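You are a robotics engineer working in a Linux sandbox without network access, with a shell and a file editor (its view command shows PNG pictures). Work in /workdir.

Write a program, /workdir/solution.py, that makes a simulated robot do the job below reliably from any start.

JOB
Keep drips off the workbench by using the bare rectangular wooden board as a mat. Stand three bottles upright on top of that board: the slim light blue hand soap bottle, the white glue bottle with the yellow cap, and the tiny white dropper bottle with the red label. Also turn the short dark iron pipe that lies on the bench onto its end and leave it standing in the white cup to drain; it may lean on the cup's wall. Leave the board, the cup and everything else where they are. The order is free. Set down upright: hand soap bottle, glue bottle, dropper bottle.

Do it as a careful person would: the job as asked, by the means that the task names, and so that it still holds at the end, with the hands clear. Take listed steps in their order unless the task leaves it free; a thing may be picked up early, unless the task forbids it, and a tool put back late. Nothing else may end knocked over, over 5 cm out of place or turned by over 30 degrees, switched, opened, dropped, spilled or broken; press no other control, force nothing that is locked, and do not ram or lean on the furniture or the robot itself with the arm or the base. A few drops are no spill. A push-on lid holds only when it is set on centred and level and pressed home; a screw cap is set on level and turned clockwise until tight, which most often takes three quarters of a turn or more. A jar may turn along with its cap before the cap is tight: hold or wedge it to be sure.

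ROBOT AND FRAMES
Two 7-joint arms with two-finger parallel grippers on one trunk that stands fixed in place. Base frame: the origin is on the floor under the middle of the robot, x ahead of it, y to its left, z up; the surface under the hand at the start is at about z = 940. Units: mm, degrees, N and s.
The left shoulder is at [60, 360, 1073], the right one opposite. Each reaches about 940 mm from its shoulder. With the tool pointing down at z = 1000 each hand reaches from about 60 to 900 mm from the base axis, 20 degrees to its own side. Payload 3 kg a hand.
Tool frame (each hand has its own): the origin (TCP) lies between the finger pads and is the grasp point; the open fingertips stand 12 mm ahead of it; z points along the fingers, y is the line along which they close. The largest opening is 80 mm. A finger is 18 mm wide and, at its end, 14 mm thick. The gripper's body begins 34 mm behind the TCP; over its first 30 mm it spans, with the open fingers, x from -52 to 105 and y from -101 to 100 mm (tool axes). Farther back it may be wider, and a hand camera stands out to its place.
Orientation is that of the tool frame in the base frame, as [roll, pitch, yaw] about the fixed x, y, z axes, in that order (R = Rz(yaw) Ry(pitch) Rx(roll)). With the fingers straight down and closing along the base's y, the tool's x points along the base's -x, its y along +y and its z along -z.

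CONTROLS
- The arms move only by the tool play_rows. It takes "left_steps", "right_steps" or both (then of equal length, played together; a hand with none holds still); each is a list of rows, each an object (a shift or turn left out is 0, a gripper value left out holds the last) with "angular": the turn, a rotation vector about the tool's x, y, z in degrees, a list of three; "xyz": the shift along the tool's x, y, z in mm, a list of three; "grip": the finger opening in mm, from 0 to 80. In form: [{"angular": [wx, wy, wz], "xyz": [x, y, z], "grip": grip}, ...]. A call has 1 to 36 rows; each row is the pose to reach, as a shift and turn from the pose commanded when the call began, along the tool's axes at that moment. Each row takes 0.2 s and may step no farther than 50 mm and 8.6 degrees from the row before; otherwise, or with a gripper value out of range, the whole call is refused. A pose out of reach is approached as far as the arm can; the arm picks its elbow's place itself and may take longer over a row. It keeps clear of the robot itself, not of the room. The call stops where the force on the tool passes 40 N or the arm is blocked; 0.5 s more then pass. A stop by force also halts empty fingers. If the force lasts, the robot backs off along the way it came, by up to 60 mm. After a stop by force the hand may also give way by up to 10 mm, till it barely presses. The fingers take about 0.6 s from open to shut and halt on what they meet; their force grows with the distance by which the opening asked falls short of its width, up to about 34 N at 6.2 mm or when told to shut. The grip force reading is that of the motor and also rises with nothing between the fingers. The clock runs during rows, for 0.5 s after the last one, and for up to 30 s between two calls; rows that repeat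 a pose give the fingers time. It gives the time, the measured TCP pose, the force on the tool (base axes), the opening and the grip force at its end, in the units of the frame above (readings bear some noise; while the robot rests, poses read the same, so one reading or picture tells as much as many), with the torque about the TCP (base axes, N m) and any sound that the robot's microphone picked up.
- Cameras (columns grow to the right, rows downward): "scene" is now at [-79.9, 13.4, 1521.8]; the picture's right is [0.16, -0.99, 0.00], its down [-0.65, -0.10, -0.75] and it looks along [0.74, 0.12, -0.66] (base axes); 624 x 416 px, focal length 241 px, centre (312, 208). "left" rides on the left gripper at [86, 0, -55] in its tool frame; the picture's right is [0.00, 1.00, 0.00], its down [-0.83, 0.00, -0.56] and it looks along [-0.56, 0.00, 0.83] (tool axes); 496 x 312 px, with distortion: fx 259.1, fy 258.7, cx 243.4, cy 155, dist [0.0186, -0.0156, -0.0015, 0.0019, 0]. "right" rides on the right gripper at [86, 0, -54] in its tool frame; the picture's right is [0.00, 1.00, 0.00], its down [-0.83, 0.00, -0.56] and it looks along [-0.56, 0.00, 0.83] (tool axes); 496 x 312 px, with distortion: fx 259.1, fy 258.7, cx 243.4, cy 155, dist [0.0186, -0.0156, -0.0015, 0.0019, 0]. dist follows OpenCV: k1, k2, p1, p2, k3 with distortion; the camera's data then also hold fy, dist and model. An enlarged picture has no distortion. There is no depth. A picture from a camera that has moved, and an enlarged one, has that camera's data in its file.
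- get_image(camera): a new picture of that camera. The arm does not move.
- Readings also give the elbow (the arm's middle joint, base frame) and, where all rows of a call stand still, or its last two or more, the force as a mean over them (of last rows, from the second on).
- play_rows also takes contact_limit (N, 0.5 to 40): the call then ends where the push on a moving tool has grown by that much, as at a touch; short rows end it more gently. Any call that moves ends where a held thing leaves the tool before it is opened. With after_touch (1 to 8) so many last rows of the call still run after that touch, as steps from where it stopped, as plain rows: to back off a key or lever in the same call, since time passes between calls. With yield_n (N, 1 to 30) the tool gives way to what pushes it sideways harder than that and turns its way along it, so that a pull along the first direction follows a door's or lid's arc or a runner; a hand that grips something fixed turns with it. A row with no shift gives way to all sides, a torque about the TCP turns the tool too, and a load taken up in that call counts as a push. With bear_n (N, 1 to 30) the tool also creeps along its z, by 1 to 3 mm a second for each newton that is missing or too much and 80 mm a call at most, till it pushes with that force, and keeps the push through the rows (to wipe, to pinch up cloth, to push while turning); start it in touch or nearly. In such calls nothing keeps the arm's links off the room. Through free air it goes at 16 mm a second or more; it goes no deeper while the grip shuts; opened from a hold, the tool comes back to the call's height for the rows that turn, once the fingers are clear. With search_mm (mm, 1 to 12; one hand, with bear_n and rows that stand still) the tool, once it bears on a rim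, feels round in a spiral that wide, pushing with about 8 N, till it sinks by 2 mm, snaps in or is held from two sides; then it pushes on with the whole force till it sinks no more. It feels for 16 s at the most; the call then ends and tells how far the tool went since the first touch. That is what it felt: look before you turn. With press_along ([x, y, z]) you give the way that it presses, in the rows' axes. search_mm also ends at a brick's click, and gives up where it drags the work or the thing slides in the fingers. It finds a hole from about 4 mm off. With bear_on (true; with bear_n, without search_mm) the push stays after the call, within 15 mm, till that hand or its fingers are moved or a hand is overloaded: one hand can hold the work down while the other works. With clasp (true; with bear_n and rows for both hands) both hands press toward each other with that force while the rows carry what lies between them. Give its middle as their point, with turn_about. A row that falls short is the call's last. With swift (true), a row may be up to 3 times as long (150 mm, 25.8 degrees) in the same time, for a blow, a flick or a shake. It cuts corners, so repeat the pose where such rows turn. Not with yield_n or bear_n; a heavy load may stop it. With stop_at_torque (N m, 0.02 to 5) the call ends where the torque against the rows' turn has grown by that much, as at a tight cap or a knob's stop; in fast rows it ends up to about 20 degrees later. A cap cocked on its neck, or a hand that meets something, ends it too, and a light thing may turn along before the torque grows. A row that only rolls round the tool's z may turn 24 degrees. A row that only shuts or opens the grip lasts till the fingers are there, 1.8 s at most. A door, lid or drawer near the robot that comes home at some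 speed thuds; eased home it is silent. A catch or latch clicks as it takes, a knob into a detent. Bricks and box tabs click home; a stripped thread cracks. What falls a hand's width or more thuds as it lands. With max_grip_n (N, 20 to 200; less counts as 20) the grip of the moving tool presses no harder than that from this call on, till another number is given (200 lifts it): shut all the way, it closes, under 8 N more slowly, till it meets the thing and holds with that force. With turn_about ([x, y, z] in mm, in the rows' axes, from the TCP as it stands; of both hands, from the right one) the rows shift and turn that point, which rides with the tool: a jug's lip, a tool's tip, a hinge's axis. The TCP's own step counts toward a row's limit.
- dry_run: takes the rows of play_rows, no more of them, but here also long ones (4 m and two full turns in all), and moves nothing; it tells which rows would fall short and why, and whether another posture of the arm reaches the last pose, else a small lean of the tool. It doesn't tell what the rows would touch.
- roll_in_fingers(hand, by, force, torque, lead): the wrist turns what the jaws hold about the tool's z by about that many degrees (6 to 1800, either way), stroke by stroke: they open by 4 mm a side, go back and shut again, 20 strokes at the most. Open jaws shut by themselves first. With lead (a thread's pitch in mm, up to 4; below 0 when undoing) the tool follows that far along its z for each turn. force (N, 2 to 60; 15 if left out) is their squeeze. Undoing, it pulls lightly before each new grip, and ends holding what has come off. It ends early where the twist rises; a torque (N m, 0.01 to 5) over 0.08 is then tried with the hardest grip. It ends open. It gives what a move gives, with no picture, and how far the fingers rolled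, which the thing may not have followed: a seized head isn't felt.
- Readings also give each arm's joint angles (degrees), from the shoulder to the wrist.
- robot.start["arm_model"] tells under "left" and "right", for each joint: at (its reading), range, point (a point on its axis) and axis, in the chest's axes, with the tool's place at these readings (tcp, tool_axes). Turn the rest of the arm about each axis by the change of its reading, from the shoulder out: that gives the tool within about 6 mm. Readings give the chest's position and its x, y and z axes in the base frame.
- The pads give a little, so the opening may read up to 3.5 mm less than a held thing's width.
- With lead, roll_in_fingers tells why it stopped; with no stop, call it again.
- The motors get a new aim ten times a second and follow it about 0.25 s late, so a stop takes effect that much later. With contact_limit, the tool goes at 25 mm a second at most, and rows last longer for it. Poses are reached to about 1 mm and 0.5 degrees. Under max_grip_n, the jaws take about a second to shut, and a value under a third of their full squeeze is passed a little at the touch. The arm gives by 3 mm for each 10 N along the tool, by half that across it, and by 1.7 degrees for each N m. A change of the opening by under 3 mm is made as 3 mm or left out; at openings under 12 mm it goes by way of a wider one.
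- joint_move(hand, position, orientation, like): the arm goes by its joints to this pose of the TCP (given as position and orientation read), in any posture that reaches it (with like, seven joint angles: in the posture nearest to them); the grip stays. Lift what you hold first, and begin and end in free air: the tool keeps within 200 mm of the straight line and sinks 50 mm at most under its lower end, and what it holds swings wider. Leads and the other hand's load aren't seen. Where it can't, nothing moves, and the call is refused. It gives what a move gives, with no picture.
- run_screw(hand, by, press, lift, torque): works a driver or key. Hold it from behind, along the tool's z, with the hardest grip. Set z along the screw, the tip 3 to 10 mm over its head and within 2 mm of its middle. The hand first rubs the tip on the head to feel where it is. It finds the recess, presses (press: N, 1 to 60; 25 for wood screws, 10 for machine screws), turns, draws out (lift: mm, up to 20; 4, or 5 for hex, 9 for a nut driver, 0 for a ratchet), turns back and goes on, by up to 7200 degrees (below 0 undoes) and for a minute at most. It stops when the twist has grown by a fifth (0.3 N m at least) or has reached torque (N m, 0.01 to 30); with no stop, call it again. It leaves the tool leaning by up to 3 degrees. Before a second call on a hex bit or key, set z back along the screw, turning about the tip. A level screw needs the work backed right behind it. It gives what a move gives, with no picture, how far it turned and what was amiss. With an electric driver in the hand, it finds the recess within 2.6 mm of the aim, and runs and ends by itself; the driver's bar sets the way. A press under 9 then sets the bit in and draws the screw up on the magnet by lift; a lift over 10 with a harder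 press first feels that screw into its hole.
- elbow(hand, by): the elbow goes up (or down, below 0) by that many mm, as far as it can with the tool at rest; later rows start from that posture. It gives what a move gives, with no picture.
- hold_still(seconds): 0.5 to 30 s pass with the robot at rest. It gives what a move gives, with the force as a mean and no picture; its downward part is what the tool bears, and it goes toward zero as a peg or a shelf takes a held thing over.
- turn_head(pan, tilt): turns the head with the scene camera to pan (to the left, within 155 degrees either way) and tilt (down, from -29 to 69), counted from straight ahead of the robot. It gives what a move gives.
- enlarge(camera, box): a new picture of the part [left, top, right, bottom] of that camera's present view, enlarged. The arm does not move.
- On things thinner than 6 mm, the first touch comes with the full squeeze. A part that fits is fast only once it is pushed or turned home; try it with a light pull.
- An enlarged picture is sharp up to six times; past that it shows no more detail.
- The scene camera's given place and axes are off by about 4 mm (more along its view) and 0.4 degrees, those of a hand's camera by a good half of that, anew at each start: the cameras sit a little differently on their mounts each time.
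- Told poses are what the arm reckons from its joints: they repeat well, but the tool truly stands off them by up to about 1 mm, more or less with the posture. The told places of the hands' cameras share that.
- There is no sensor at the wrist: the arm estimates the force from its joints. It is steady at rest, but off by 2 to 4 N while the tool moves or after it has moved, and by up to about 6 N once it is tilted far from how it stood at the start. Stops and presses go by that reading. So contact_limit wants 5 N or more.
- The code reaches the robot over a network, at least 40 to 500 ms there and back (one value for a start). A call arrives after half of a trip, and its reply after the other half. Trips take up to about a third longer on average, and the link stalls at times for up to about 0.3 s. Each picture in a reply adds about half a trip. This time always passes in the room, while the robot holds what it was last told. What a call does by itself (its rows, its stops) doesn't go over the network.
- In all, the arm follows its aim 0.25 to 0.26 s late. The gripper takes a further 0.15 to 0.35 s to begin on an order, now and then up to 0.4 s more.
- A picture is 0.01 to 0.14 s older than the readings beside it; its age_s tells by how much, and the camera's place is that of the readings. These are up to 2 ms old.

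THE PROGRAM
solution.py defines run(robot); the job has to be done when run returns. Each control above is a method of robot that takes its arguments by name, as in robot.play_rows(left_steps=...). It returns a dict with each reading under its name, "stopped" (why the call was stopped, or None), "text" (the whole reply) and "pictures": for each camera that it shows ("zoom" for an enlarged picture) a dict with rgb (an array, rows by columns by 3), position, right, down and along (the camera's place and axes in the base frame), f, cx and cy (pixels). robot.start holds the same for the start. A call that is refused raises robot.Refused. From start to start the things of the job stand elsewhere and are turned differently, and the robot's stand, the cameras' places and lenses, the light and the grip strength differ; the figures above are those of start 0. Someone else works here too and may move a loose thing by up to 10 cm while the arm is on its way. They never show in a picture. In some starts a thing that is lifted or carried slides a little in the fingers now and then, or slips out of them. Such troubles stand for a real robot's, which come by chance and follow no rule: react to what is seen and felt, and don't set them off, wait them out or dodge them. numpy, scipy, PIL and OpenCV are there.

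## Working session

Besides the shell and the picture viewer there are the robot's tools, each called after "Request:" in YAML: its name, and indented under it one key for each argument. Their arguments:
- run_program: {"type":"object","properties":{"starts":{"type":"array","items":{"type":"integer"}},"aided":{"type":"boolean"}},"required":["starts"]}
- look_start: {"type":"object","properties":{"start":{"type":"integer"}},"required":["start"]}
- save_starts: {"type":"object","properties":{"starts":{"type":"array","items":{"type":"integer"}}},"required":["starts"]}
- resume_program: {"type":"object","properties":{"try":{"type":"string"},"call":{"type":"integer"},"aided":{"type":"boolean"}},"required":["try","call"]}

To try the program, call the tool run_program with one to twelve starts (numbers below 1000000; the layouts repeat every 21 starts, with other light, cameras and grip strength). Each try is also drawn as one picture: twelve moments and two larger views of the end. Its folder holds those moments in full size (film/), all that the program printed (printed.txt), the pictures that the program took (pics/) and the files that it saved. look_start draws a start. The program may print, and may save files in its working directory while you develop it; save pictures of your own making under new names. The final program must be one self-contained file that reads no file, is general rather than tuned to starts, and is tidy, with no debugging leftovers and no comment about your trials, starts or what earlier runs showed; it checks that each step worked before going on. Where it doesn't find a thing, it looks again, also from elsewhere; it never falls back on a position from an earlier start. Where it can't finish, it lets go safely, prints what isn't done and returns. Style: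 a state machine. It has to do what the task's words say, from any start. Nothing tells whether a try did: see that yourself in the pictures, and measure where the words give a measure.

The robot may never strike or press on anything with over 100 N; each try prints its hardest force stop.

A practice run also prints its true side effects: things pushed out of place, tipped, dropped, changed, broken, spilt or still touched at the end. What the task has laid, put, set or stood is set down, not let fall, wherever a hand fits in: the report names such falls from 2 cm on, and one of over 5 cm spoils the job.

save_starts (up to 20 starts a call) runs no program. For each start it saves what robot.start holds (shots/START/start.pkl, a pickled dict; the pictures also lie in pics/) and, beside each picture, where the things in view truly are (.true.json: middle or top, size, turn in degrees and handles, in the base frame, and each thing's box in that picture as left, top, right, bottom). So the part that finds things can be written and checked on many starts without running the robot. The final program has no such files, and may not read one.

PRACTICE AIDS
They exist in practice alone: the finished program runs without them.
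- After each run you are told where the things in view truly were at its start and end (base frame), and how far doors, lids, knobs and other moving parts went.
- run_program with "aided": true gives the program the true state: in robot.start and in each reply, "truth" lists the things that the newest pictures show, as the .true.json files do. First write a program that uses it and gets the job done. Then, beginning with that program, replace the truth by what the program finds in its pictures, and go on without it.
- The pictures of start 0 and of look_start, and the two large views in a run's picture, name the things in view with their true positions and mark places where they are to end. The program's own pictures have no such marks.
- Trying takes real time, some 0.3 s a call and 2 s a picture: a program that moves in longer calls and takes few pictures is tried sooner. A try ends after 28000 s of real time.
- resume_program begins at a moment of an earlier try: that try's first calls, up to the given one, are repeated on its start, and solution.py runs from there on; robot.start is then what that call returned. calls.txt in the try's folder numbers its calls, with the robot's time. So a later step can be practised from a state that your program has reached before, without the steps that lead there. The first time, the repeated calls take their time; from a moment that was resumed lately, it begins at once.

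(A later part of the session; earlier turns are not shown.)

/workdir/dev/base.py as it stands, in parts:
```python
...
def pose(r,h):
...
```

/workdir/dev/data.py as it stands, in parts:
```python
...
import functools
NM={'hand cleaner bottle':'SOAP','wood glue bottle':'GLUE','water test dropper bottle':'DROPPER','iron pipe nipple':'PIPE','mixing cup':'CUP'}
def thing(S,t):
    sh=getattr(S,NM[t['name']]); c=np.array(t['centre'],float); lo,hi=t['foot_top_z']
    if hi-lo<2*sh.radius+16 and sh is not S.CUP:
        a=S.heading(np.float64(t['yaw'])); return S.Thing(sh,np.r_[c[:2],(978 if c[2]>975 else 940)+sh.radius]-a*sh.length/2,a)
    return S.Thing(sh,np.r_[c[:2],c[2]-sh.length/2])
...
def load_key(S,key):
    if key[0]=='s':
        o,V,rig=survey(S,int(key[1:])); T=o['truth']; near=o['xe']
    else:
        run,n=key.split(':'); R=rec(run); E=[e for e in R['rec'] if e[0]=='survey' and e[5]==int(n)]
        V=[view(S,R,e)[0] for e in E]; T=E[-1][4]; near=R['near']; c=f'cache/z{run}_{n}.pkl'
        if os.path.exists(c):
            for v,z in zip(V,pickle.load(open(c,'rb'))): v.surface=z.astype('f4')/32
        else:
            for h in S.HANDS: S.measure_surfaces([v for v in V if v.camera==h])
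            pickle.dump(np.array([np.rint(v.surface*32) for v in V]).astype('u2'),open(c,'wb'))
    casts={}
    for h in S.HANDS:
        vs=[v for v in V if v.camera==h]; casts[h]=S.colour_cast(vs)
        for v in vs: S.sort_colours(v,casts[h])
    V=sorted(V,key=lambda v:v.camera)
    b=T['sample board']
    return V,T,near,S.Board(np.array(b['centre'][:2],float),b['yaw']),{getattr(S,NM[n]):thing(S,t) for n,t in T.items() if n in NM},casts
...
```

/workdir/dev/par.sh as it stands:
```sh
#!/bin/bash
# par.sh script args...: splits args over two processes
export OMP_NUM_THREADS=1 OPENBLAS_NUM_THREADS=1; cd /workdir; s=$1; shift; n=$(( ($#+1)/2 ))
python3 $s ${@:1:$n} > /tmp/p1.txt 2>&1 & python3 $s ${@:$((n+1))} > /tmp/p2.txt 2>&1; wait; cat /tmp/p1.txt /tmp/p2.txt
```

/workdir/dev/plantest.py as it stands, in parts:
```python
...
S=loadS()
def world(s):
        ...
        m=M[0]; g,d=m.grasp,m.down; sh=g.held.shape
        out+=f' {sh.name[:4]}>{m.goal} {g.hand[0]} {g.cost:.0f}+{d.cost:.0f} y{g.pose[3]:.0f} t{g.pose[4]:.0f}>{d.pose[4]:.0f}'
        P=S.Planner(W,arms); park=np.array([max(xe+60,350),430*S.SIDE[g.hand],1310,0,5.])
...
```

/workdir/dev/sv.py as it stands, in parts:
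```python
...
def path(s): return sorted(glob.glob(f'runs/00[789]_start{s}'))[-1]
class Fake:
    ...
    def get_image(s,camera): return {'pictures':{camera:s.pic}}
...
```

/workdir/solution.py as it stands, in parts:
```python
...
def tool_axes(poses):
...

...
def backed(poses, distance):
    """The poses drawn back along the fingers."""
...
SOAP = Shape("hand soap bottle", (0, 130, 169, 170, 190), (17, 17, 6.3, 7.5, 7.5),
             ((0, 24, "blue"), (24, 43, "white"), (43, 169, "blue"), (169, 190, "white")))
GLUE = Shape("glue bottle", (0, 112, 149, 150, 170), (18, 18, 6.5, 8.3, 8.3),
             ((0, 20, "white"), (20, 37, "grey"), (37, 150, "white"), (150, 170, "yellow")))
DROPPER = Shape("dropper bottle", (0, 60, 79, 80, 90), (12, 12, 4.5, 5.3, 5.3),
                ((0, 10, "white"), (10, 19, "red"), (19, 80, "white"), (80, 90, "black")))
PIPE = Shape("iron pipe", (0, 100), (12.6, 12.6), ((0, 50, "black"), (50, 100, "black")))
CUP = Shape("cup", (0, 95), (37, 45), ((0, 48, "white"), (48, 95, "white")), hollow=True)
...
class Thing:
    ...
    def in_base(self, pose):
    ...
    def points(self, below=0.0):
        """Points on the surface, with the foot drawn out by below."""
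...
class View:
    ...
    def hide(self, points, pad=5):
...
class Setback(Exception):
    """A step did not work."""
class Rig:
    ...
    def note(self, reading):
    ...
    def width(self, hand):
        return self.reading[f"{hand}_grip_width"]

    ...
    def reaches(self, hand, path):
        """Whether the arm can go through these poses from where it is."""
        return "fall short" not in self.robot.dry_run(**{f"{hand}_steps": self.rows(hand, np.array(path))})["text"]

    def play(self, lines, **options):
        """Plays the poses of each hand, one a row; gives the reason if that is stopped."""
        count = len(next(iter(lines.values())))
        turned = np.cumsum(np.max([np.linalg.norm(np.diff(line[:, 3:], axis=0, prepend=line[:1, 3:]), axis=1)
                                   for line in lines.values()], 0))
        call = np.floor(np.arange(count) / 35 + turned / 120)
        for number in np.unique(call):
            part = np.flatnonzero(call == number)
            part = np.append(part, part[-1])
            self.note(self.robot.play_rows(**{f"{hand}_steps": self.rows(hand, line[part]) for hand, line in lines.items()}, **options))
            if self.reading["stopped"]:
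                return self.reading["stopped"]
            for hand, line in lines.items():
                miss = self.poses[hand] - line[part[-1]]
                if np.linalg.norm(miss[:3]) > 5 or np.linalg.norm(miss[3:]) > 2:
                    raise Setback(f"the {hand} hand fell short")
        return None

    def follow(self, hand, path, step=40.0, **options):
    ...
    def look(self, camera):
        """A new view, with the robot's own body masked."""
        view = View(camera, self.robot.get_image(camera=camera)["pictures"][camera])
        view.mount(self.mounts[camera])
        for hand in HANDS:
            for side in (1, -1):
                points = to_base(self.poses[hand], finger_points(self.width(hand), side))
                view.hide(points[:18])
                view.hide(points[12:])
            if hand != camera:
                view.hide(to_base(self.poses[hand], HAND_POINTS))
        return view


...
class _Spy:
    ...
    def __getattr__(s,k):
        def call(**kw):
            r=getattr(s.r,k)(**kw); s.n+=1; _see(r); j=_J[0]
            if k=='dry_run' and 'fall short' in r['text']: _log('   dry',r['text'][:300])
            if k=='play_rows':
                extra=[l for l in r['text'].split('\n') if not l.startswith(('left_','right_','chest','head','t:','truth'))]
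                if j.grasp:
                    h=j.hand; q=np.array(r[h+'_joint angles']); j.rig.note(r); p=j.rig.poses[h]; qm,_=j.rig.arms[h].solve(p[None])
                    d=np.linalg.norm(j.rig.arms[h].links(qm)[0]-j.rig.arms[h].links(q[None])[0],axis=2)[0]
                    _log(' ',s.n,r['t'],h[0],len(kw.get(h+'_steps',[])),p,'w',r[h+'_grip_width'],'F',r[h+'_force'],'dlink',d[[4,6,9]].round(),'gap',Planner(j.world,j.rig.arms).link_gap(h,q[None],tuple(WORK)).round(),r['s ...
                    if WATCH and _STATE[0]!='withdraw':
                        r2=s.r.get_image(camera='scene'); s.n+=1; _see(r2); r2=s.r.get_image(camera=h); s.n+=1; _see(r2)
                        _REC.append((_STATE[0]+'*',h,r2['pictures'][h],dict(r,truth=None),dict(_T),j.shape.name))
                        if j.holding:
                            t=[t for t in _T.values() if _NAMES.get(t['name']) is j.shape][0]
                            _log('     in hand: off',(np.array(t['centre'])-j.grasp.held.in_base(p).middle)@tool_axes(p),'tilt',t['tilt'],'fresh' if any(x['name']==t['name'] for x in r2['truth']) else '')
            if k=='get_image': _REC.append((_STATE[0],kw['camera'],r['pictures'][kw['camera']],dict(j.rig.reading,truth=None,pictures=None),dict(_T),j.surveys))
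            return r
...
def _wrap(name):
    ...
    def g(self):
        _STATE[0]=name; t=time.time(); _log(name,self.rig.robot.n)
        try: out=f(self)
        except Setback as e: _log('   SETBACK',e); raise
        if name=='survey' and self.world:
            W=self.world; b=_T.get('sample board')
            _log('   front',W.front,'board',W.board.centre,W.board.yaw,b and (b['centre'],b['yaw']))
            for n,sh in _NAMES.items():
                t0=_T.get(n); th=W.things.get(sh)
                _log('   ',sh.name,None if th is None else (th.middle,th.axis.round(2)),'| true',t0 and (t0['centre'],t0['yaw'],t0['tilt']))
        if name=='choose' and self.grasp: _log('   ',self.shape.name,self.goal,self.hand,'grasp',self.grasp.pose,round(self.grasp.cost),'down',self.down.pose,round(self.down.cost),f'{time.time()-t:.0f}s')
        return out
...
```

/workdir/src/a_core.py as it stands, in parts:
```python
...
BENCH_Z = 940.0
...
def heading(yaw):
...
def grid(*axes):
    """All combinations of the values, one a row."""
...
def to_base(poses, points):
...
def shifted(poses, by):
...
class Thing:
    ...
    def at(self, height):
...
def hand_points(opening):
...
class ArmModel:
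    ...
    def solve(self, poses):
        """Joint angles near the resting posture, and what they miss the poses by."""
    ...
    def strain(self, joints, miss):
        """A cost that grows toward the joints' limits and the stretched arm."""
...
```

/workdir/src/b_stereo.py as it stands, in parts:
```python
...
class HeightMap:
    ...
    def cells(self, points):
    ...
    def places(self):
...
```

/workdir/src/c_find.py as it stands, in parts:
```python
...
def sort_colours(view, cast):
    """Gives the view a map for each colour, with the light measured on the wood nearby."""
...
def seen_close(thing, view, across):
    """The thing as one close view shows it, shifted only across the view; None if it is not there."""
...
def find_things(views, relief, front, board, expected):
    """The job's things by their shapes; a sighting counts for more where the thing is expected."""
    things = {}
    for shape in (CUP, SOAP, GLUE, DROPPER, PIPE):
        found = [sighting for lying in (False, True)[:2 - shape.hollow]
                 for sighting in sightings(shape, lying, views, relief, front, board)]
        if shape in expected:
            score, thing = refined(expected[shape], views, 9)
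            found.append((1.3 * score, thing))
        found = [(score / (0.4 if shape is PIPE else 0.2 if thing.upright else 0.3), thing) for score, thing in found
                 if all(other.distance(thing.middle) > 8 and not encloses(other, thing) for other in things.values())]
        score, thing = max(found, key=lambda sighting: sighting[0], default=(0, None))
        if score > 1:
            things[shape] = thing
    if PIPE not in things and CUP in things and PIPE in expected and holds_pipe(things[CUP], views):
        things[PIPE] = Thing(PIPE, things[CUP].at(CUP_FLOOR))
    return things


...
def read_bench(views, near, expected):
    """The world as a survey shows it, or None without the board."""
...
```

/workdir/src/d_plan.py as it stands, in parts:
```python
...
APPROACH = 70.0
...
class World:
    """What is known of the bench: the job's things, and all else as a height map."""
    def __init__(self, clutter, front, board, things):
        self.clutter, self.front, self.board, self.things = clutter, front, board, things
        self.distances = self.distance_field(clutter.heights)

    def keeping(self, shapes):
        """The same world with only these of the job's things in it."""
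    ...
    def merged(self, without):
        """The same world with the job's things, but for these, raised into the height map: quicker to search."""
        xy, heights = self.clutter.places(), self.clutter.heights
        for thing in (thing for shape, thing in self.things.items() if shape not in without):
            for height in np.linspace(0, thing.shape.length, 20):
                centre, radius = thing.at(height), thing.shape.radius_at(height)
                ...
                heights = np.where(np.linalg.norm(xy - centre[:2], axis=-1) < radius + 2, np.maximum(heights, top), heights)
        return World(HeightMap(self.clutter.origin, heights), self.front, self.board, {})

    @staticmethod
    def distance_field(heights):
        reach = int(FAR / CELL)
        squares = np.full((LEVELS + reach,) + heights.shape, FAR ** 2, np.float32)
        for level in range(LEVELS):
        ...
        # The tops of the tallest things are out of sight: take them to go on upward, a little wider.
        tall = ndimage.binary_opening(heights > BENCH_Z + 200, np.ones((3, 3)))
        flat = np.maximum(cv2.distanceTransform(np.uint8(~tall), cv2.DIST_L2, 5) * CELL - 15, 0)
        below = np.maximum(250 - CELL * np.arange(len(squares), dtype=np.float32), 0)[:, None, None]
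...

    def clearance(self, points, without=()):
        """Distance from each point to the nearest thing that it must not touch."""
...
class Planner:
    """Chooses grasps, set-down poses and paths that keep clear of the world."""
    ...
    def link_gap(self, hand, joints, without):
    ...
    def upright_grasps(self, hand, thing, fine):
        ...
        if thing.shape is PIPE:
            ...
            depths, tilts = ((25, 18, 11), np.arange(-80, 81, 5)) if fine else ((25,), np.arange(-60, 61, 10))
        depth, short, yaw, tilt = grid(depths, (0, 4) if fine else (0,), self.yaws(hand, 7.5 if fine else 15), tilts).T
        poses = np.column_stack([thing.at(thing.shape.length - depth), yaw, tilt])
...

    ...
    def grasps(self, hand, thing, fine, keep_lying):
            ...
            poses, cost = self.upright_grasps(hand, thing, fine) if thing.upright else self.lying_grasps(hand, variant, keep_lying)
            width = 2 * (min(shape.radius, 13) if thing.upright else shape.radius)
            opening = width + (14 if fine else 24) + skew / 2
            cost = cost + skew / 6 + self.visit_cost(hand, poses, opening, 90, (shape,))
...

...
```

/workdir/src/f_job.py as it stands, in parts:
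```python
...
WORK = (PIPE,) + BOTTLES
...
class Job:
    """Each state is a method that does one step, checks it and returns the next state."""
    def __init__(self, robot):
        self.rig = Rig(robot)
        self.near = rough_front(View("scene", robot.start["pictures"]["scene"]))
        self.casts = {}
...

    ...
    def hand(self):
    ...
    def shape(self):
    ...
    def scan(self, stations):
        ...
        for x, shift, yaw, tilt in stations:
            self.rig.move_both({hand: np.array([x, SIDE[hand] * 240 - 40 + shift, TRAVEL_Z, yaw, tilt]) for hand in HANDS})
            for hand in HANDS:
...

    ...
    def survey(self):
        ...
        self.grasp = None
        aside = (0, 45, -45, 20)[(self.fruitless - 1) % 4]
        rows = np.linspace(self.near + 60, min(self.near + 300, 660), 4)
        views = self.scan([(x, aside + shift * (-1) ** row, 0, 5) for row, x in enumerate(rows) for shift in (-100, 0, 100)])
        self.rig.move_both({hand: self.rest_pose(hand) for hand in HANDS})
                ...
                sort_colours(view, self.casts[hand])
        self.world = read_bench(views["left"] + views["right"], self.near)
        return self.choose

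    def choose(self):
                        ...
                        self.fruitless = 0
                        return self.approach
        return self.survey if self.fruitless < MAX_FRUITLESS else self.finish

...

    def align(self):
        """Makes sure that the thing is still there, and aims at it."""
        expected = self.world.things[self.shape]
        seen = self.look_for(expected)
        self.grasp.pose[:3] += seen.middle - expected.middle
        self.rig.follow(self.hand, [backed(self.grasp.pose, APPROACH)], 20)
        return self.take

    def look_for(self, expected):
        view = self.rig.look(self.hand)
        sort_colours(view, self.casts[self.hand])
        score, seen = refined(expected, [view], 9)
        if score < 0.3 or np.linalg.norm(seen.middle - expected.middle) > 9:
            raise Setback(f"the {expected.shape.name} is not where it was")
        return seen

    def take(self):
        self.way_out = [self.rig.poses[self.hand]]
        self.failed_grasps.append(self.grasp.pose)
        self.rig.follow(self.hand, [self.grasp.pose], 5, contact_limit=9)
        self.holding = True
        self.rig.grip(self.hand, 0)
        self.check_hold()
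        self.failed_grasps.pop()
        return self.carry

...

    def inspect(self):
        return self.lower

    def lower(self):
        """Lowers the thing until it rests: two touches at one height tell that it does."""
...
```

```bash
cd /workdir; export OMP_NUM_THREADS=1 OPENBLAS_NUM_THREADS=1
python3 - <<'E'
p='src/d_plan.py'; s=open(p).read()
s=s.replace('''        self.distances = self.distance_field(clutter.heights)
''','''        self.tall = ndimage.binary_opening(clutter.heights > BENCH_Z + 200, np.ones((3, 3)))
        self.distances = self.distance_field(clutter.heights)
''')
s=s.replace('''        return World(HeightMap(self.clutter.origin, heights), self.front, self.board, {})

    @staticmethod
    def distance_field(heights):''','''        world = self.keeping(())
        world.distances = self.distance_field(heights)
        return world

    def distance_field(self, heights):''')
s=s.replace('''        tall = ndimage.binary_opening(heights > BENCH_Z + 200, np.ones((3, 3)))
        flat = np.maximum(cv2.distanceTransform(np.uint8(~tall),''','''        flat = np.maximum(cv2.distanceTransform(np.uint8(~self.tall),''')
open(p,'w').write(s)
E
cat > dev/t6.py <<'E'
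import sys; sys.path.insert(0,'dev')
from plantest import *
np.set_printoptions(precision=0,suppress=True,linewidth=200)
W,arms,xe=world(4); W=W.keeping((S.SOAP,)); P=S.Planner(W,arms); th=W.things[S.SOAP]
H=W.clutter.heights; xy=W.clutter.places()
i0=W.clutter.cells(np.array([870,300.]));i1=W.clutter.cells(np.array([985,600.]))
print('y',xy[0,i0[1]:i1[1]:2,1][::-1])
for i in range(i1[0],i0[0],-2): print(int(xy[i,0,0]),(H[i,i0[1]:i1[1]:2][::-1]-940))
for depth in (25,18,11):
  for short in (0,4):
    g=S.grid(np.arange(-52.5,1,7.5),np.arange(35,81,5)); poses=np.column_stack([np.tile(th.at(190-depth),(len(g),1)),g]); poses=S.shifted(poses,-short*S.heading(g[:,0]))
    j,miss=arms['left'].solve(poses); st=arms['left'].strain(j,miss); lg=P.link_gap('left',j,(S.SOAP,))
    pts=S.hand_points(40); c=W.clearance(S.to_base(poses,pts),(S.SOAP,)); hg=c.min(1)
    ok=np.isfinite(st); m=np.minimum(hg,lg+0)*ok
    k=np.argsort(-(m+.01*(hg+lg)*ok))[:3]; print(depth,short,[(g[i].tolist(),round(st[i],1),round(hg[i]),round(lg[i]),pts[c[i].argmin()].round().tolist()) for i in k])
E
python3 dev/t6.py | sed 's/np.float64//g; s/np.float32//g; s/\. / /g'
```

```text
y [596 588 580 572 564 556 548 540 532 524 516 508 500 492 484 476 468 460 452 444 436 428 420 412 404 396 388 380 372 364 356 348 340 332 324 316 308 300.]
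984 [208 209 210 210 210 210 210 208 174 174 174 167 156 163 166 166 166 166 166 166 166 166 163   0   0   0   0  20 180 180 160 125 136 215 215 215 215 215.]
976 [208 212 212 212 212 212 212 211 200 176 176 170 155 164 168 168 168 168 168 168 168 168 164   0   0   0   0   0  60 184 160 140 139 224 218 218 218 218.]
968 [202 216 216 214 214 214 214 213 204 204 179 172 158 168 172 168 168 168 168 168 168 168 156   0   0   0   0   0   0   0 156 144 141 228 228 220 220 220.]
960 [228 216 220 220 217 217 217 216 200 204 208 174 160 164 172 164 164 164 164 164 164 164 156   0   0   0   0   0   0   0 172 156 144 232 228 222 222 222.]
952 [232 232 219 220 224 219 219 218 192 204 208 177 160 164 168 168 167 167 168 168 167 167 158  12   0   0   0   0   0   0   0 164 146 232 232 232 225 225.]
944 [216 232 236 224 228 228 222 220 188 192 208 179 160 164 168 172 168 168 168 168 168 168 160  12   0   0   0   0   0   0   0 156 148 232 232 228 232 227.]
936 [208 220 236 236 228 232 232 223 187 192 188 182 163 163 168 172 172 168 172 168 168 168 163   8   0   0   0   0   0   0   0   0 151 232 232 230 232 230.]
928 [204 212 224 240 240 232 236 236 190 188 192 188 164 164 168 172 168 168 168 168 168 168 164   8   4   0   0   0   0   0   0   0 156 232 232 232 232 232.]
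920 [192 200 216 228 240 224 232 232 192 190 192 188 164 164 164 168 172 168 172 168 172 168 168   8   4   0   0   0   0   0   0   0   0 232 232 232 234 234.]
912 [155 196 212 216 208 216 216 204 192 192 192 144 128 152 148 164 172 168 168 164 164 164 164 124   4   4   0   0   0   0   0   0   4 232 232 232 236 236.]
904 [158 156 176 212 188 196 204 204 196 196 172   4   4   4   4   4   4   4 136 136 128 120 124   4   4   4   4   0   0   0   0   0   8 232 232 236 236 236.]
896 [160 159 158 157 157 154 188 188 196 147   0   0   4   4   4   4   4   4   4   0   4   4   4   4   4   0   0   0   0   0   4   4   8  12   8   0   0   0.]
888 [162 161 160 159 159 157 150 150 150 150   4   4   4   4   4   4   4   4   4   4   4   4   4   4   4   4   0   4   4   4   4   4   0   4   4   0   0   0.]
880 [165 164 162 162 162 159 152 152 152 152   4   4   4   4   4   4   4   4   4   4   4   4   4   4   4   4   4   4   4   4   4   4   0   0   4   0   0   4.]
872 [167 166 165 164 164 162 156 154 154 154   4   4   4   4   4   4   4   4   4   4   4   4   4   4   0   0   0   4   4   0   4   4   0   0   0   0   0   4.]
25 0 [([-45.0, 45.0], (0.5), 0, 25, [-9.0, -33.0, 12.0]), ([-45.0, 50.0], (0.2), 0, 25, [-9.0, -33.0, 12.0]), ([-45.0, 55.0], (0.3), 0, 25, [20.0, 48.0, -34.0])]
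25 4 [([-45.0, 40.0], (1.8), 4, 25, [-9.0, -33.0, 12.0]), ([-45.0, 45.0], (0.4), 2, 25, [-7.0, 102.0, -110.0]), ([-45.0, 50.0], (0.2), 1, 25, [-20.0, 102.0, -110.0])]
18 0 [([-45.0, 45.0], (0.7), 0, 25, [-9.0, -33.0, 12.0]), ([-45.0, 50.0], (0.2), 0, 25, [-9.0, -33.0, 12.0]), ([-45.0, 55.0], (0.3), 0, 25, [-9.0, -33.0, 12.0])]
18 4 [([-45.0, 60.0], (0.4), 2, 25, [-7.0, 88.0, -145.0]), ([-45.0, 45.0], (0.4), 1, 25, [-7.0, 102.0, -110.0]), ([-45.0, 50.0], (0.2), 1, 25, [-20.0, 102.0, -110.0])]
11 0 [([-45.0, 45.0], (1.0), 0, 25, [7.0, 102.0, -110.0]), ([-45.0, 50.0], (0.3), 0, 25, [-7.0, 102.0, -110.0]), ([-45.0, 55.0], (0.3), 0, 25, [-9.0, -33.0, 12.0])]
11 4 [([-45.0, 45.0], (0.6), 0, 25, [7.0, 102.0, -110.0]), ([-45.0, 50.0], (0.2), 0, 25, [-7.0, 102.0, -110.0]), ([-45.0, 55.0], (0.3), 0, 25, [-20.0, 102.0, -110.0])]
```

```bash
cd /workdir; export OMP_NUM_THREADS=1 OPENBLAS_NUM_THREADS=1
cat > dev/t6.py <<'E'
import sys; sys.path.insert(0,'dev')
from plantest import *
np.set_printoptions(precision=0,suppress=True,linewidth=200)
W,arms,xe=world(4); H=W.clutter.heights; xy=W.clutter.places()
H[(xy[...,1]>331)&(xy[...,1]<400)&(xy[...,0]>890)&(xy[...,0]<1000)]=940
W=S.World(W.clutter,W.front,W.board,{S.SOAP:W.things[S.SOAP]}); P=S.Planner(W,arms); th=W.things[S.SOAP]
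yaws,tilts=np.arange(-52.5,1,7.5),np.arange(40,86,5)
print('tilts',tilts)
for depth,short in ((25,0),(25,4),(18,0),(18,4),(11,4)):
    g=S.grid(yaws,tilts); poses=np.column_stack([np.tile(th.at(190-depth),(len(g),1)),g]); poses=S.shifted(poses,-short*S.heading(g[:,0]))
    j,miss=arms['left'].solve(poses); st=arms['left'].strain(j,miss); lg=P.link_gap('left',j,(S.SOAP,))
    pts=S.hand_points(38); c=W.clearance(S.to_base(poses,pts),(S.SOAP,)); hg=c.min(1)
    print(depth,short)
    for y,row,s,l in zip(yaws,hg.reshape(len(yaws),-1),st.reshape(len(yaws),-1),lg.reshape(len(yaws),-1)):
        if row.max()>0: print('  ',y,' '.join(f'{a:2.0f}{"x" if np.isinf(b) else "s" if b>3 else "l" if c<4 else " "}' for a,b,c in zip(row,s,l)))
E
python3 dev/t6.py
```

```text
tilts [40 45 50 55 60 65 70 75 80 85]
25 0
   -45.0  6x  5   4   0   0   0   0   0l  0l  0l
   -37.5  6   3   3   0   0   0   0   0   0   0 
   -30.0  4   4   0   0   0   0   0   0   0   0 
25 4
   -45.0  5   2   1   0   0   0   0   0l  0l  0l
   -37.5  7   5   4   0   0   0   0   0   0   0 
   -30.0  4   4   0   0   0   0   0   0   0   0 
   -22.5  0   4   0   0   0   0   0   0   0   0 
18 0
   -45.0  1x  5   2   1   2   0   0   0   0l  0l
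   -37.5  5   3   3   5   4   0   0   0   0   0 
   -30.0  4   4   8   4   0   0   0   0   0   0 
   -22.5  0   0   0   4   0   0   0   0   0   0 
18 4
   -45.0  0x  1   1   0   2   0   0   0   0l  0l
   -37.5  5   5   5   5   4   0   0   0   0   0 
   -30.0  4   8   8   4   0   0   0   0   0   0 
   -22.5  0   4   4   4   0   0   0   0   0   0 
11 4
   -37.5  3   5   5   3   8   6   0   0   0   0 
   -30.0  4   8   8   8   8   4   0   0   0   0 
   -22.5  0   4   4   6   8   4   0   0   0   0 
   -15.0  0   0   0   0   4   4   0   0   0   0 
```

```bash
cd /workdir; export OMP_NUM_THREADS=1 OPENBLAS_NUM_THREADS=1
python3 - <<'E'
p='src/d_plan.py'; s=open(p).read()
s=s.replace("grid(depths, (0, 4) if fine else (0,),","grid(depths, (0, 3.5, 7) if fine else (0,),")
s=s.replace("width = 2 * (min(shape.radius, 13) if thing.upright else shape.radius)","width = 2 * (min(shape.radius, 12.6) if thing.upright else shape.radius)")
s=s.replace("opening = width + (14 if fine else 24) + skew / 2","opening = width + (13 if fine else 24) + skew / 2")
open(p,'w').write(s)
p='src/c_find.py'; s=open(p).read()
s=s.replace("CUP in things and PIPE in expected and holds_pipe","CUP in things and holds_pipe")
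open(p,'w').write(s)
p='src/f_job.py'; s=open(p).read()
s=s.replace("SIDE[hand] * 240 - 40 + shift","SIDE[hand] * 255 - 10 + shift").replace("for shift in (-100, 0, 100)","for shift in (-110, 0, 110)").replace("aside = (0, 45, -45, 20)","aside = (0, 35, -45, 15)")
s=s.replace('''        self.world = read_bench(views["left"] + views["right"], self.near)
''','''        self.world = read_bench(views["left"] + views["right"], self.near, self.world.things if self.world else {})
''')
old=s[s.index("    def align(self):"):s.index("    def take(self):")]
new='''    def align(self):
        """Makes sure that the thing is still there, and aims at it."""
        self.failed_grasps.append(self.grasp.pose)
        expected = self.world.things[self.shape]
        seen = self.look_for(expected)
        self.grasp.pose[:3] += seen.middle - expected.middle
        self.rig.follow(self.hand, [backed(self.grasp.pose, APPROACH)], 20)
        return self.take

    def close_view(self):
        view = self.rig.look(self.hand)
        sort_colours(view, self.casts[self.hand])
        return view

    def look_for(self, expected):
        view = self.close_view()
        if self.holding:
            view.hide(self.grasp.held.in_base(self.rig.poses[self.hand]).points())
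        seen = seen_close(expected, view, tool_axes(self.rig.poses[self.hand])[:, 1])
        if seen is None:
            raise Setback(f"the {expected.shape.name} is not where it was")
        return seen

'''
s=s.replace(old,new)
s=s.replace('''        self.failed_grasps.append(self.grasp.pose)
        self.rig.follow(self.hand, [self.grasp.pose], 5''','''        self.rig.follow(self.hand, [self.grasp.pose], 5''')
s=s.replace('''    def inspect(self):
''','''    def inspect(self):
        self.close_view()
''')
open(p,'w').write(s)
E
cat > dev/spy.py <<'E'


# ======================= DEV ONLY
import pickle, time, traceback
_NAMES={'hand cleaner bottle':SOAP,'wood glue bottle':GLUE,'water test dropper bottle':DROPPER,'iron pipe nipple':PIPE,'mixing cup':CUP}
_T={}; _LOG=open('log.txt','w'); _REC=[]; _J=[None]; _STATE=['']
np.set_printoptions(precision=1,suppress=True,linewidth=220)
def _log(*a): print(*a,file=_LOG,flush=True)
def _see(r):
    for t in r.get('truth') or []:
        if t['name']=='fire starter block': continue
        o=_T.get(t['name']); _T[t['name']]=t
        if o and 'centre' in t and np.linalg.norm(np.subtract(o['centre'],t['centre']))>3:
            j=_J[0]; held=j and j.grasp and _NAMES.get(t['name']) is j.shape and _STATE[0] not in ('approach','align')
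            if not held: _log('   MOVED',t['name'],o['centre'],'->',t['centre'],'yaw',o.get('yaw'),t.get('yaw'),'tilt',t.get('tilt'),'in',_STATE[0])
class _Spy:
    def __init__(s,robot): s.r=robot; s.start=robot.start; s.Refused=robot.Refused; s.n=0; _see(robot.start)
    def __getattr__(s,k):
        def call(**kw):
            r=getattr(s.r,k)(**kw); s.n+=1; _see(r); j=_J[0]
            if k=='dry_run' and 'fall short' in r['text']: _log('   dry',r['text'][:300])
            if k=='play_rows':
                extra=[l for l in r['text'].split('\n') if not l.startswith(('left_','right_','chest','head','t:','truth'))]
                if j.grasp:
                    h=j.hand; q=np.array(r[h+'_joint angles']); j.rig.note(r); p=j.rig.poses[h]
                    _log(' ',s.n,r['t'],h[0],len(kw.get(h+'_steps',[])),p,'w',r[h+'_grip_width'],'F',r[h+'_force'],'gap',Planner(j.world,j.rig.arms).link_gap(h,q[None],tuple(WORK)).round(),(r['stopped'] or '')[:70],[e[:150] for e in extra if 'sound' in e.lower() or 'heard' in e.lower()] or '')
                    if WATCH and (_STATE[0] in ('carry','release','lift') or _STATE[0]=='approach' and len(kw.get(h+'_steps',[]))>2):
                        r2=s.r.get_image(camera=h); s.n+=1; _see(r2)
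                        _REC.append((_STATE[0]+'*',h,r2['pictures'][h],dict(r,truth=None),dict(_T),j.shape.name))
                        if j.holding:
                            t=[t for t in _T.values() if _NAMES.get(t['name']) is j.shape][0]
                            _log('     in hand: off',(np.array(t['centre'])-j.grasp.held.in_base(p).middle)@tool_axes(p),'tilt',t['tilt'],'' if any(x['name']==t['name'] for x in r2['truth']) else 'stale')
            if k=='get_image': _REC.append((_STATE[0],kw['camera'],r['pictures'][kw['camera']],dict(j.rig.reading,truth=None,pictures=None),dict(_T),j.surveys,j.grasp and (j.shape.name,j.goal,j.grasp.held.foot.copy(),j.grasp.held.axis.copy())))
            return r
        return call
def _wrap(name):
    f=getattr(Job,name)
    def g(self):
        _STATE[0]=name; t=time.time(); _log(name,self.rig.robot.n)
        try: out=f(self)
        except Setback as e: _log('   SETBACK',name,str(e)[:90]); raise
        if name=='survey' and self.world:
            W=self.world; b=_T.get('sample board'); o=f'   SEEN front {W.front:.0f} board e{np.linalg.norm(W.board.centre-b["centre"][:2]) if b else -1:.0f}'
            for n,sh in _NAMES.items():
                t0=_T.get(n); th=W.things.get(sh)
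                o+=f' {sh.name[:4]} '+('MISS' if th is None else f'e{np.linalg.norm(th.middle-t0["centre"]):.0f}' if t0 else f'{th.middle}')+('L' if th is not None and not th.upright else '')
            _log(o)
        if name=='choose' and self.grasp: _log('   PLAN',self.shape.name[:4],self.goal,self.hand[0],self.grasp.pose.round(),round(self.grasp.cost),'->',self.down.pose.round(),round(self.down.cost),f'{time.time()-t:.0f}s')
        return out
    g.__name__=name; setattr(Job,name,g)
for _n in 'calibrate survey choose approach align take lift carry inspect lower release withdraw recover finish'.split():
    if hasattr(Job,_n): _wrap(_n)
def run(robot):
    j=Job(_Spy(robot)); _J[0]=j
    try: j.run()
    except Exception: traceback.print_exc(); _log(traceback.format_exc())
    pickle.dump(dict(rec=_REC,start=robot.start,near=j.near,mounts=j.rig.mounts,casts=j.casts),open('rec.pkl','wb'))
E
cat > dev/build.sh <<'E'
#!/bin/bash
# usage: build.sh [spy WATCH]
cd /workdir; cat src/[a-z]_*.py > solution.py
if [ "$1" = spy ]; then printf '\nWATCH=%s\n' $2 >> solution.py; cat dev/spy.py >> solution.py; fi
python3 -c "import ast;ast.parse(open('solution.py').read())"; wc -l solution.py
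E
cat > dev/brief.py <<'E'
import sys,re,glob
for d in sys.argv[1:]:
  for f in sorted(glob.glob(f'runs/{d}*/log.txt')):
    print('==',f.split('/')[1]); last=None; st=''; w=None
    for l in open(f):
        t=l.split()
        if not l.startswith(' '):
            st=t[0] if t else ''
            if st not in 'calibrate survey choose approach align take lift carry inspect lower release withdraw recover finish'.split(): print(l.rstrip()[:200])
            if st=='take': last=None; w=None
        elif t[0] in('MOVED','SETBACK','PLAN','dry','File'): print(re.sub(r'\.0?(?=[ ,\]])','',re.sub(' +',' ',l.rstrip()))[:170])
        elif t[0]=='SEEN':
            if 'MISS' in l or max(map(int,re.findall(r' e(\d+)',l)),default=0)>6: print(l.rstrip()[2:])
        elif t[0]=='in':
            v=[float(x) for x in re.findall(r'-?\d+\.?\d*',l.split('[')[1].split(']')[0])]
            if last is None and max(map(abs,v))>5 or last is not None and max(abs(a-b) for a,b in zip(v,last))>3.5: print('    ',st,'off',[round(x) for x in v],l.split(']')[1].strip(),'w',w0,'>',w)
            last=v
        elif t[0].isdigit():
            w0=w; w=float(re.search(r' w (\S+)',l)[1])
            if 'sound' in l.lower() or 'heard' in l.lower(): print('    ',st,l[l.rindex("['"):].rstrip()[:100])
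E
dev/build.sh spy True
```

```text
1486 solution.py
```

Request:
run_program:
  starts: [25,33,34,22]
  aided: true

```text
start 25: the program ran to its end; ended at 960 s after 599 calls; force stops 0; side effects: none; picture: runs/011_start25/film.png
truly, at the start (base frame, mm): hand cleaner bottle middle [934.0, 370.0, 1035.0], turned 179.0 degrees; sample board middle [699.0, -7.0, 959.0], turned 100.0 degrees; wood glue bottle middle [940.0, -89.0, 1025.0], turned 77.0 degrees; water test dropper bottle middle [698.0, 259.0, 985.0], turned 35.0 degrees; iron pipe nipple middle [816.0, 297.0, 953.0], turned 42.0 degrees; mixing cup middle [660.0, -401.0, 988.0], turned 143.0 degrees
truly, at the end (base frame, mm): hand cleaner bottle middle [934.0, 370.0, 1035.0], turned 179.0 degrees; sample board middle [699.0, -7.0, 959.0], turned 100.0 degrees; wood glue bottle middle [745.0, -62.0, 1063.0], turned 77.0 degrees; water test dropper bottle middle [659.0, 45.0, 1023.0], turned 35.0 degrees; iron pipe nipple middle [655.0, -398.0, 994.0], turned 63.0 degrees; mixing cup middle [660.0, -401.0, 988.0], turned 143.0 degrees; shop rag middle [714.0, 484.0, 960.0], its own corners [[648.0, 562.0, 943.0], [635.0, 456.0, 947.0], [715.0, 377.0, 947.0], [781.0, 532.0, 943.0]], 39% lying open
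truly, parts that move: torch gas knob turns from 0 (shut) to 120 (open) degrees: 0 at the start, 0 to 0 on the way, 0 at the end; heater cold valve turns from 0 (shut) to 90 (open) degrees: 90 at the start, 90 to 90 on the way, 90 at the end; heater hot valve turns from 0 (shut) to 90 (open) degrees: 90 at the start, 90 to 90 on the way, 90 at the end
carry: stopped in row 15 (left hand): the held thing left the tool; the commanded pose is now the measured one
lower: the iron pipe is not in the fingers
carry: stopped in row 4 (right hand): the held thing left the tool; the commanded pose is now the measured one
Not done: hand soap bottle.

start 33: the program ran to its end; ended at 498 s after 302 calls; force stops 0; side effects: none; picture: runs/011_start33/film.png
truly, at the start (base frame, mm): hand cleaner bottle middle [375.0, 298.0, 1035.0], turned -124.0 degrees; sample board middle [363.0, 29.0, 959.0], turned -100.0 degrees; wood glue bottle middle [419.0, -392.0, 1025.0], turned 88.0 degrees; water test dropper bottle middle [449.0, 313.0, 985.0], turned -120.0 degrees; iron pipe nipple middle [437.0, 223.0, 953.0], turned -151.0 degrees; mixing cup middle [271.0, -209.0, 988.0], turned -109.0 degrees; green tape roll middle [620.0, 90.0, 1199.0], turned -90.0 degrees; spa filter box middle [620.0, 180.0, 1057.0], turned -90.0 degrees; water heater cord middle [796.0, 127.0, 1312.0]; primer spray can middle [565.0, -238.0, 1035.0], turned -90.0 degrees; torch igniter button middle [561.0, 542.0, 1270.0], slid to -0.0 (shut 0.0, open 4.0); torch gas knob middle [554.0, 542.0, 1225.0], turned to 0.0 degrees (shut 0.0, open 120.0); linseed oil bottle middle [620.0, -306.0, 1050.0], turned -90.0 degrees; laser level middle [590.0, 453.0, 1025.0],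 turned -90.0 degrees; fuse pack middle [501.0, -193.0, 982.0], turned -90.0 degrees; level mount middle [673.0, 407.0, 990.0], turned -90.0 degrees
truly, at the end (base frame, mm): hand cleaner bottle middle [375.0, 298.0, 1035.0], turned -124.0 degrees; sample board middle [363.0, 29.0, 959.0], turned -100.0 degrees; wood glue bottle middle [386.0, -33.0, 1063.0], turned 134.0 degrees; water test dropper bottle middle [403.0, 83.0, 1023.0], turned -60.0 degrees; iron pipe nipple middle [283.0, 280.0, 990.0], turned -125.0 degrees; mixing cup middle [271.0, -209.0, 988.0], turned -109.0 degrees; fire starter box middle [514.0, -514.0, 1045.0], turned -90.0 degrees; green tape roll middle [620.0, 90.0, 1199.0], turned -90.0 degrees
truly, parts that move: torch igniter button slides from 0 (shut) to 4 (open) mm: -0 at the start, -0 to -0 on the way, -0 at the end; torch gas knob turns from 0 (shut) to 120 (open) degrees: 0 at the start, 0 to 0 on the way, 0 at the end
survey: the left hand fell short
survey: the left hand fell short
survey: the left hand fell short
survey: the right hand fell short
Not done: iron pipe, hand soap bottle.

start 34: the program ran to its end; ended at 1037 s after 657 calls; force stops 0; side effects: none; picture: runs/011_start34/film.png
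truly, at the start (base frame, mm): hand cleaner bottle middle [734.0, 259.0, 1035.0], turned 135.0 degrees; sample board middle [642.0, -17.0, 959.0], turned 89.0 degrees; wood glue bottle middle [936.0, -203.0, 1025.0], turned -88.0 degrees; water test dropper bottle middle [790.0, 113.0, 985.0], turned -77.0 degrees; iron pipe nipple middle [736.0, 158.0, 953.0], turned -5.0 degrees; mixing cup middle [624.0, -284.0, 988.0], turned -178.0 degrees; fuse pack middle [851.0, -244.0, 982.0], turned -90.0 degrees
truly, at the end (base frame, mm): hand cleaner bottle middle [613.0, -14.0, 1073.0], turned 125.0 degrees; sample board middle [642.0, -17.0, 959.0], turned 89.0 degrees; wood glue bottle middle [670.0, -77.0, 1063.0], turned -120.0 degrees; water test dropper bottle middle [616.0, 45.0, 1023.0], turned -62.0 degrees; iron pipe nipple middle [624.0, -284.0, 994.0], turned 102.0 degrees; mixing cup middle [624.0, -284.0, 988.0], turned -178.0 degrees; shop rag middle [714.0, 434.0, 960.0], its own corners [[648.0, 512.0, 943.0], [635.0, 406.0, 947.0], [715.0, 327.0, 947.0], [781.0, 482.0, 943.0]], 39% lying open; screwdriver middle [600.0, 582.0, 953.0], turned -86.0 degrees; torch gas knob middle [904.0, 492.0, 1225.0], turned to 0.0 degrees (shut 0.0, open 120.0); cutting oil can middle [810.0, 521.0, 1030.0], turned -80.0 degrees
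truly, parts that move: torch gas knob turns from 0 (shut) to 120 (open) degrees: 0 at the start, 0 to 0 on the way, 0 at the end; heater cold valve turns from 0 (shut) to 90 (open) degrees: 90 at the start, 90 to 90 on the way, 90 at the end; heater hot valve turns from 0 (shut) to 90 (open) degrees: 90 at the start, 90 to 90 on the way, 90 at the end; torch igniter button slides from 0 (shut) to 4 (open) mm: -0 at the start, -0 to -0 on the way, -0 at the end
align: the dropper bottle is not where it was
carry: stopped in row 5 (left hand): the held thing left the tool; the commanded pose is now the measured one
Done.

start 22: the program ran to its end; ended at 1147 s after 748 calls; force stops 0; side effects: none; picture: runs/011_start22/film.png
truly, at the start (base frame, mm): hand cleaner bottle middle [721.0, 295.0, 1035.0], turned -96.0 degrees; sample board middle [659.0, -101.0, 959.0], turned 157.0 degrees; wood glue bottle middle [759.0, -320.0, 1025.0], turned -158.0 degrees; water test dropper bottle middle [735.0, 144.0, 985.0], turned 97.0 degrees; iron pipe nipple middle [797.0, 234.0, 953.0], turned 84.0 degrees; mixing cup middle [632.0, -364.0, 988.0], turned -99.0 degrees
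truly, at the end (base frame, mm): hand cleaner bottle middle [676.0, -71.0, 1073.0], turned -102.0 degrees; sample board middle [659.0, -101.0, 959.0], turned 157.0 degrees; wood glue bottle middle [708.0, -153.0, 1063.0], turned -165.0 degrees; water test dropper bottle middle [616.0, -52.0, 1023.0], turned 104.0 degrees; iron pipe nipple middle [629.0, -366.0, 994.0], turned 91.0 degrees; mixing cup middle [631.0, -366.0, 988.0], turned -99.0 degrees; shop rag middle [714.0, 434.0, 960.0], its own corners [[648.0, 512.0, 943.0], [635.0, 406.0, 947.0], [715.0, 327.0, 947.0], [781.0, 482.0, 943.0]], 39% lying open; screwdriver middle [600.0, 582.0, 953.0], turned -86.0 degrees; torch gas knob middle [904.0, 492.0, 1225.0], turned to 0.0 degrees (shut 0.0, open 120.0); torch igniter button middle [911.0, 492.0, 1270.0], slid to -0.0 (shut 0.0, open 4.0); cutting oil can middle [810.0, 521.0, 1030.0], turned -80.0 degrees
truly, parts that move: torch igniter button slides from 0 (shut) to 4 (open) mm: -0 at the start, -0 to -0 on the way, -0 at the end; torch gas knob turns from 0 (shut) to 120 (open) degrees: 0 at the start, 0 to 0 on the way, 0 at the end
align: the iron pipe is not where it was
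carry: stopped in row 18 (left hand): the held thing left the tool; the commanded pose is now the measured one
carry: stopped in row 5 (left hand): the held thing left the tool; the commanded pose is now the measured one
carry: stopped in row 16 (left hand): the held thing left the tool; the commanded pose is now the measured one
carry: stopped in row 11 (right hand): the held thing left the tool; the commanded pose is now the measured one
carry: stopped in row 5 (right hand): the held thing left the tool; the commanded pose is now the measured one
Done.
```

```bash
cd /workdir; python3 dev/brief.py 011
```

```text
== 011_start22
 PLAN iron end l [794 200 957 -95 -25] 19 -> [ 628 124 1025 -60 65] 6 66s
 MOVED iron pipe nipple [797, 234, 953] -> [797, 183, 953] yaw 84 85 tilt 18 in approach
 MOVED iron pipe nipple [797, 183, 953] -> [797, 178, 953] yaw 85 85 tilt 22 in approach
 SETBACK align the iron pipe is not where it was
 PLAN drop board l [ 734 144 1005 -30 0] 3 -> [ 616 -48 1043 -30 -0] 1 49s
     carry off [-2, -1, 26] tilt 3 w 22.7 > 11.8
 MOVED iron pipe nipple [794, 178, 953] -> [777, 180, 953] yaw 85 85 tilt 112 in carry
 dry left hand would fall short: row 10 (row 10: the arm is stretched; short by 10 mm and 1 degrees; another posture of the arm reaches the last pose)
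 dry left hand would fall short: row 10 (row 10: the arm is stretched; short by 10 mm and 1 degrees; another posture of the arm reaches the last pose)
 PLAN iron end l [773 160 957 85 30] 15 -> [ 631 195 1010 -75 -60] 7 44s
     carry off [44, 3, 56] tilt 114 w 25.5 > 0.0
 SETBACK carry stopped in row 18 (left hand): the held thing left the tool; the commanded pose is now the
 PLAN iron end l [ 654 117 957 -156 -45] 9 -> [ 666 82 1025 -30 45] 4 39s
     carry off [-23, -12, 25] tilt 169 w 25.2 > 0.0
 SETBACK carry stopped in row 5 (left hand): the held thing left the tool; the commanded pose is now the
 PLAN iron end l [ 651 128 957 -155 -45] 9 -> [ 662 82 1025 -30 45] 4 39s
     carry off [-21, 10, 53] tilt 111 w 25.2 > 0.0
 SETBACK carry stopped in row 16 (left hand): the held thing left the tool; the commanded pose is now the
 PLAN iron end l [ 656 90 957 -113 -25] 11 -> [ 628 124 1025 -60 65] 5 49s
 PLAN iron cup r [ 629 122 1021 -0 0] 2 -> [ 630 -364 1025 -0 -0] 12 34s
 PLAN glue board r [ 758 -320 1085 -15 0] 2 -> [ 708 -152 1123 -15 -0] 1 33s
     carry off [-2, 0, 35] tilt 0 w 23.8 > 14.3
     carry off [65, -29, 127] tilt 90 w 14.3 > 0.0
 SETBACK carry stopped in row 11 (right hand): the held thing left the tool; the commanded pose is now th
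 PLAN glue board r [ 555 -269 959 -23 15] 5 -> [ 708 -153 1078 -90 -75] 3 34s
     carry off [5, 0, 34] tilt 90 w 33.6 > 0.0
 SETBACK carry stopped in row 5 (right hand): the held thing left the tool; the commanded pose is now the
 PLAN glue board r [ 556 -269 959 -22 10] 8 -> [ 708 -153 1078 -90 -80] 3 33s
 PLAN hand board l [ 722 296 1105 -15 10] 4 -> [ 677 -72 1143 -30 10] 4 30s
     carry off [5, 0, 25] tilt 1 w 20.4 > 15.1
== 011_start25
 PLAN iron end l [801 284 957 42 25] 10 -> [ 630 -236 1010 60 -65] 7 56s
     carry off [-20, 11, 47] tilt 27 w 25.4 > 0.0
 SETBACK carry stopped in row 15 (left hand): the held thing left the tool; the commanded pose is now the
 PLAN iron end l [ 681 172 957 -130 20] 12 -> [ 625 157 1010 -135 -70] 7 52s
 PLAN iron cup r [ 627 159 1021 -0 10] 2 -> [ 658 -402 1025 -0 10] 14 36s
     carry off [7, 0, 26] tilt 90 w 25.8 > 25.0
 SETBACK lower the iron pipe is not in the fingers
 PLAN drop board l [ 698 260 1005 0 0] 2 -> [ 661 45 1043 0 -0] 1 35s
 SEEN front 558 board e3 hand e2 glue e3 drop e1 iron e7 cup e3
 dry right hand would fall short: row 10, 16 (row 10: the arm is stretched; short by 50 mm and 299 degrees; another posture of the arm reaches the last pose)
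 dry right hand would fall short: row 14 (row 14: the arm is stretched; short by 11 mm and 0 degrees; another posture of the arm reaches the last pose)
 dry right hand would fall short: row 10, 16 (row 10: the arm is stretched; short by 50 mm and 299 degrees; another posture of the arm reaches the last pose)
 dry right hand would fall short: row 14 (row 14: the arm is stretched; short by 11 mm and 0 degrees; another posture of the arm reaches the last pose)
 dry right hand would fall short: row 10, 16 (row 10: the arm is stretched; short by 50 mm and 299 degrees; another posture of the arm reaches the last pose)
 dry right hand would fall short: row 10, 12, 16 (row 10: the arm is stretched; short by 49 mm and 292 degrees; another posture of the arm reaches the last pose)
 PLAN glue board r [ 939 -89 1092 22 55] 14 -> [ 743 -61 1130 30 55] 2 37s
     carry off [74, -2, 55] tilt 1 w 22.1 > 0.0
 SETBACK carry stopped in row 4 (right hand): the held thing left the tool; the commanded pose is now the
 SEEN front 558 board e3 hand e2 glue e2 drop e1 iron e7 cup e4
 PLAN glue board r [ 939 -88 1099 15 60] 20 -> [ 743 -61 1137 15 60] 2 33s
== 011_start33
 PLAN glue board r [ 419 -391 1085 -60 10] 7 -> [ 385 -32 1123 -15 10] 2 62s
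 PLAN drop board l [ 449 312 1005 -30 0] 9 -> [ 404 82 1043 30 -0] 6 56s
 PLAN iron open r [455 228 954 17 0] 9 -> [302 240 954 -0 0] 13 59s
 dry right hand would fall short: row 12, 13, 14 (row 12: the arm would meet the other arm; short by 58 mm and 0 degrees; another posture of the arm reaches the last pose
 dry right hand would fall short: row 25, 26, 27 (row 25: the arm would meet the other arm; short by 27 mm and 11 degrees; no clear posture reaches the last pose from her
 dry right hand would fall short: row 12, 13, 14 (row 12: the arm would meet the other arm; short by 58 mm and 0 degrees; another posture of the arm reaches the last pose
 PLAN iron end r [248 240 957 179 -25] 11 -> [ 282 275 1025 90 65] 9 77s
 SETBACK survey the left hand fell short
 SETBACK survey the left hand fell short
 SETBACK survey the left hand fell short
 SETBACK survey the right hand fell short
== 011_start34
 SEEN front 560 board e2 hand e1 glue MISS drop e1 iron e1L cup e2
 SEEN front 560 board e2 hand e1 glue MISS drop e1 iron e1L cup e2
 PLAN drop board l [ 789 113 1005 -30 10] 3 -> [ 615 45 1043 -30 10] 2 52s
 SETBACK align the dropper bottle is not where it was
 SEEN front 560 board e2 hand e1 glue MISS drop e1 iron e1L cup e2
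 SEEN front 560 board e2 hand e0 glue MISS drop e1 iron e1L cup e2
 PLAN drop board l [ 789 113 1005 -45 30] 4 -> [ 615 45 1043 -30 30] 3 49s
 SEEN front 560 board e2 hand e1 glue MISS drop e1 iron e1L cup e1
 SEEN front 560 board e2 hand e0 glue MISS drop e1 iron e1L cup e2
 PLAN hand board l [ 734 259 1105 0 10] 2 -> [ 673 -77 1143 0 10] 3 52s
     carry off [7, 20, 68] tilt 0 w 20.7 > 0.0
 SETBACK carry stopped in row 5 (left hand): the held thing left the tool; the commanded pose is now the
 SEEN front 560 board e2 hand e0 glue MISS drop e1 iron e1L cup e1
 PLAN glue board r [ 937 -203 1085 150 -60] 9 -> [ 673 -77 1123 120 -60] 3 47s
 PLAN hand board l [ 731 229 1105 0 10] 2 -> [ 613 -15 1143 -15 10] 5 48s
 PLAN iron end l [700 161 956 -5 15] 13 -> [ 631 204 1025 75 -75] 7 50s
 PLAN iron cup r [ 631 198 1021 45 10] 2 -> [ 624 -284 1025 45 10] 14 28s
```

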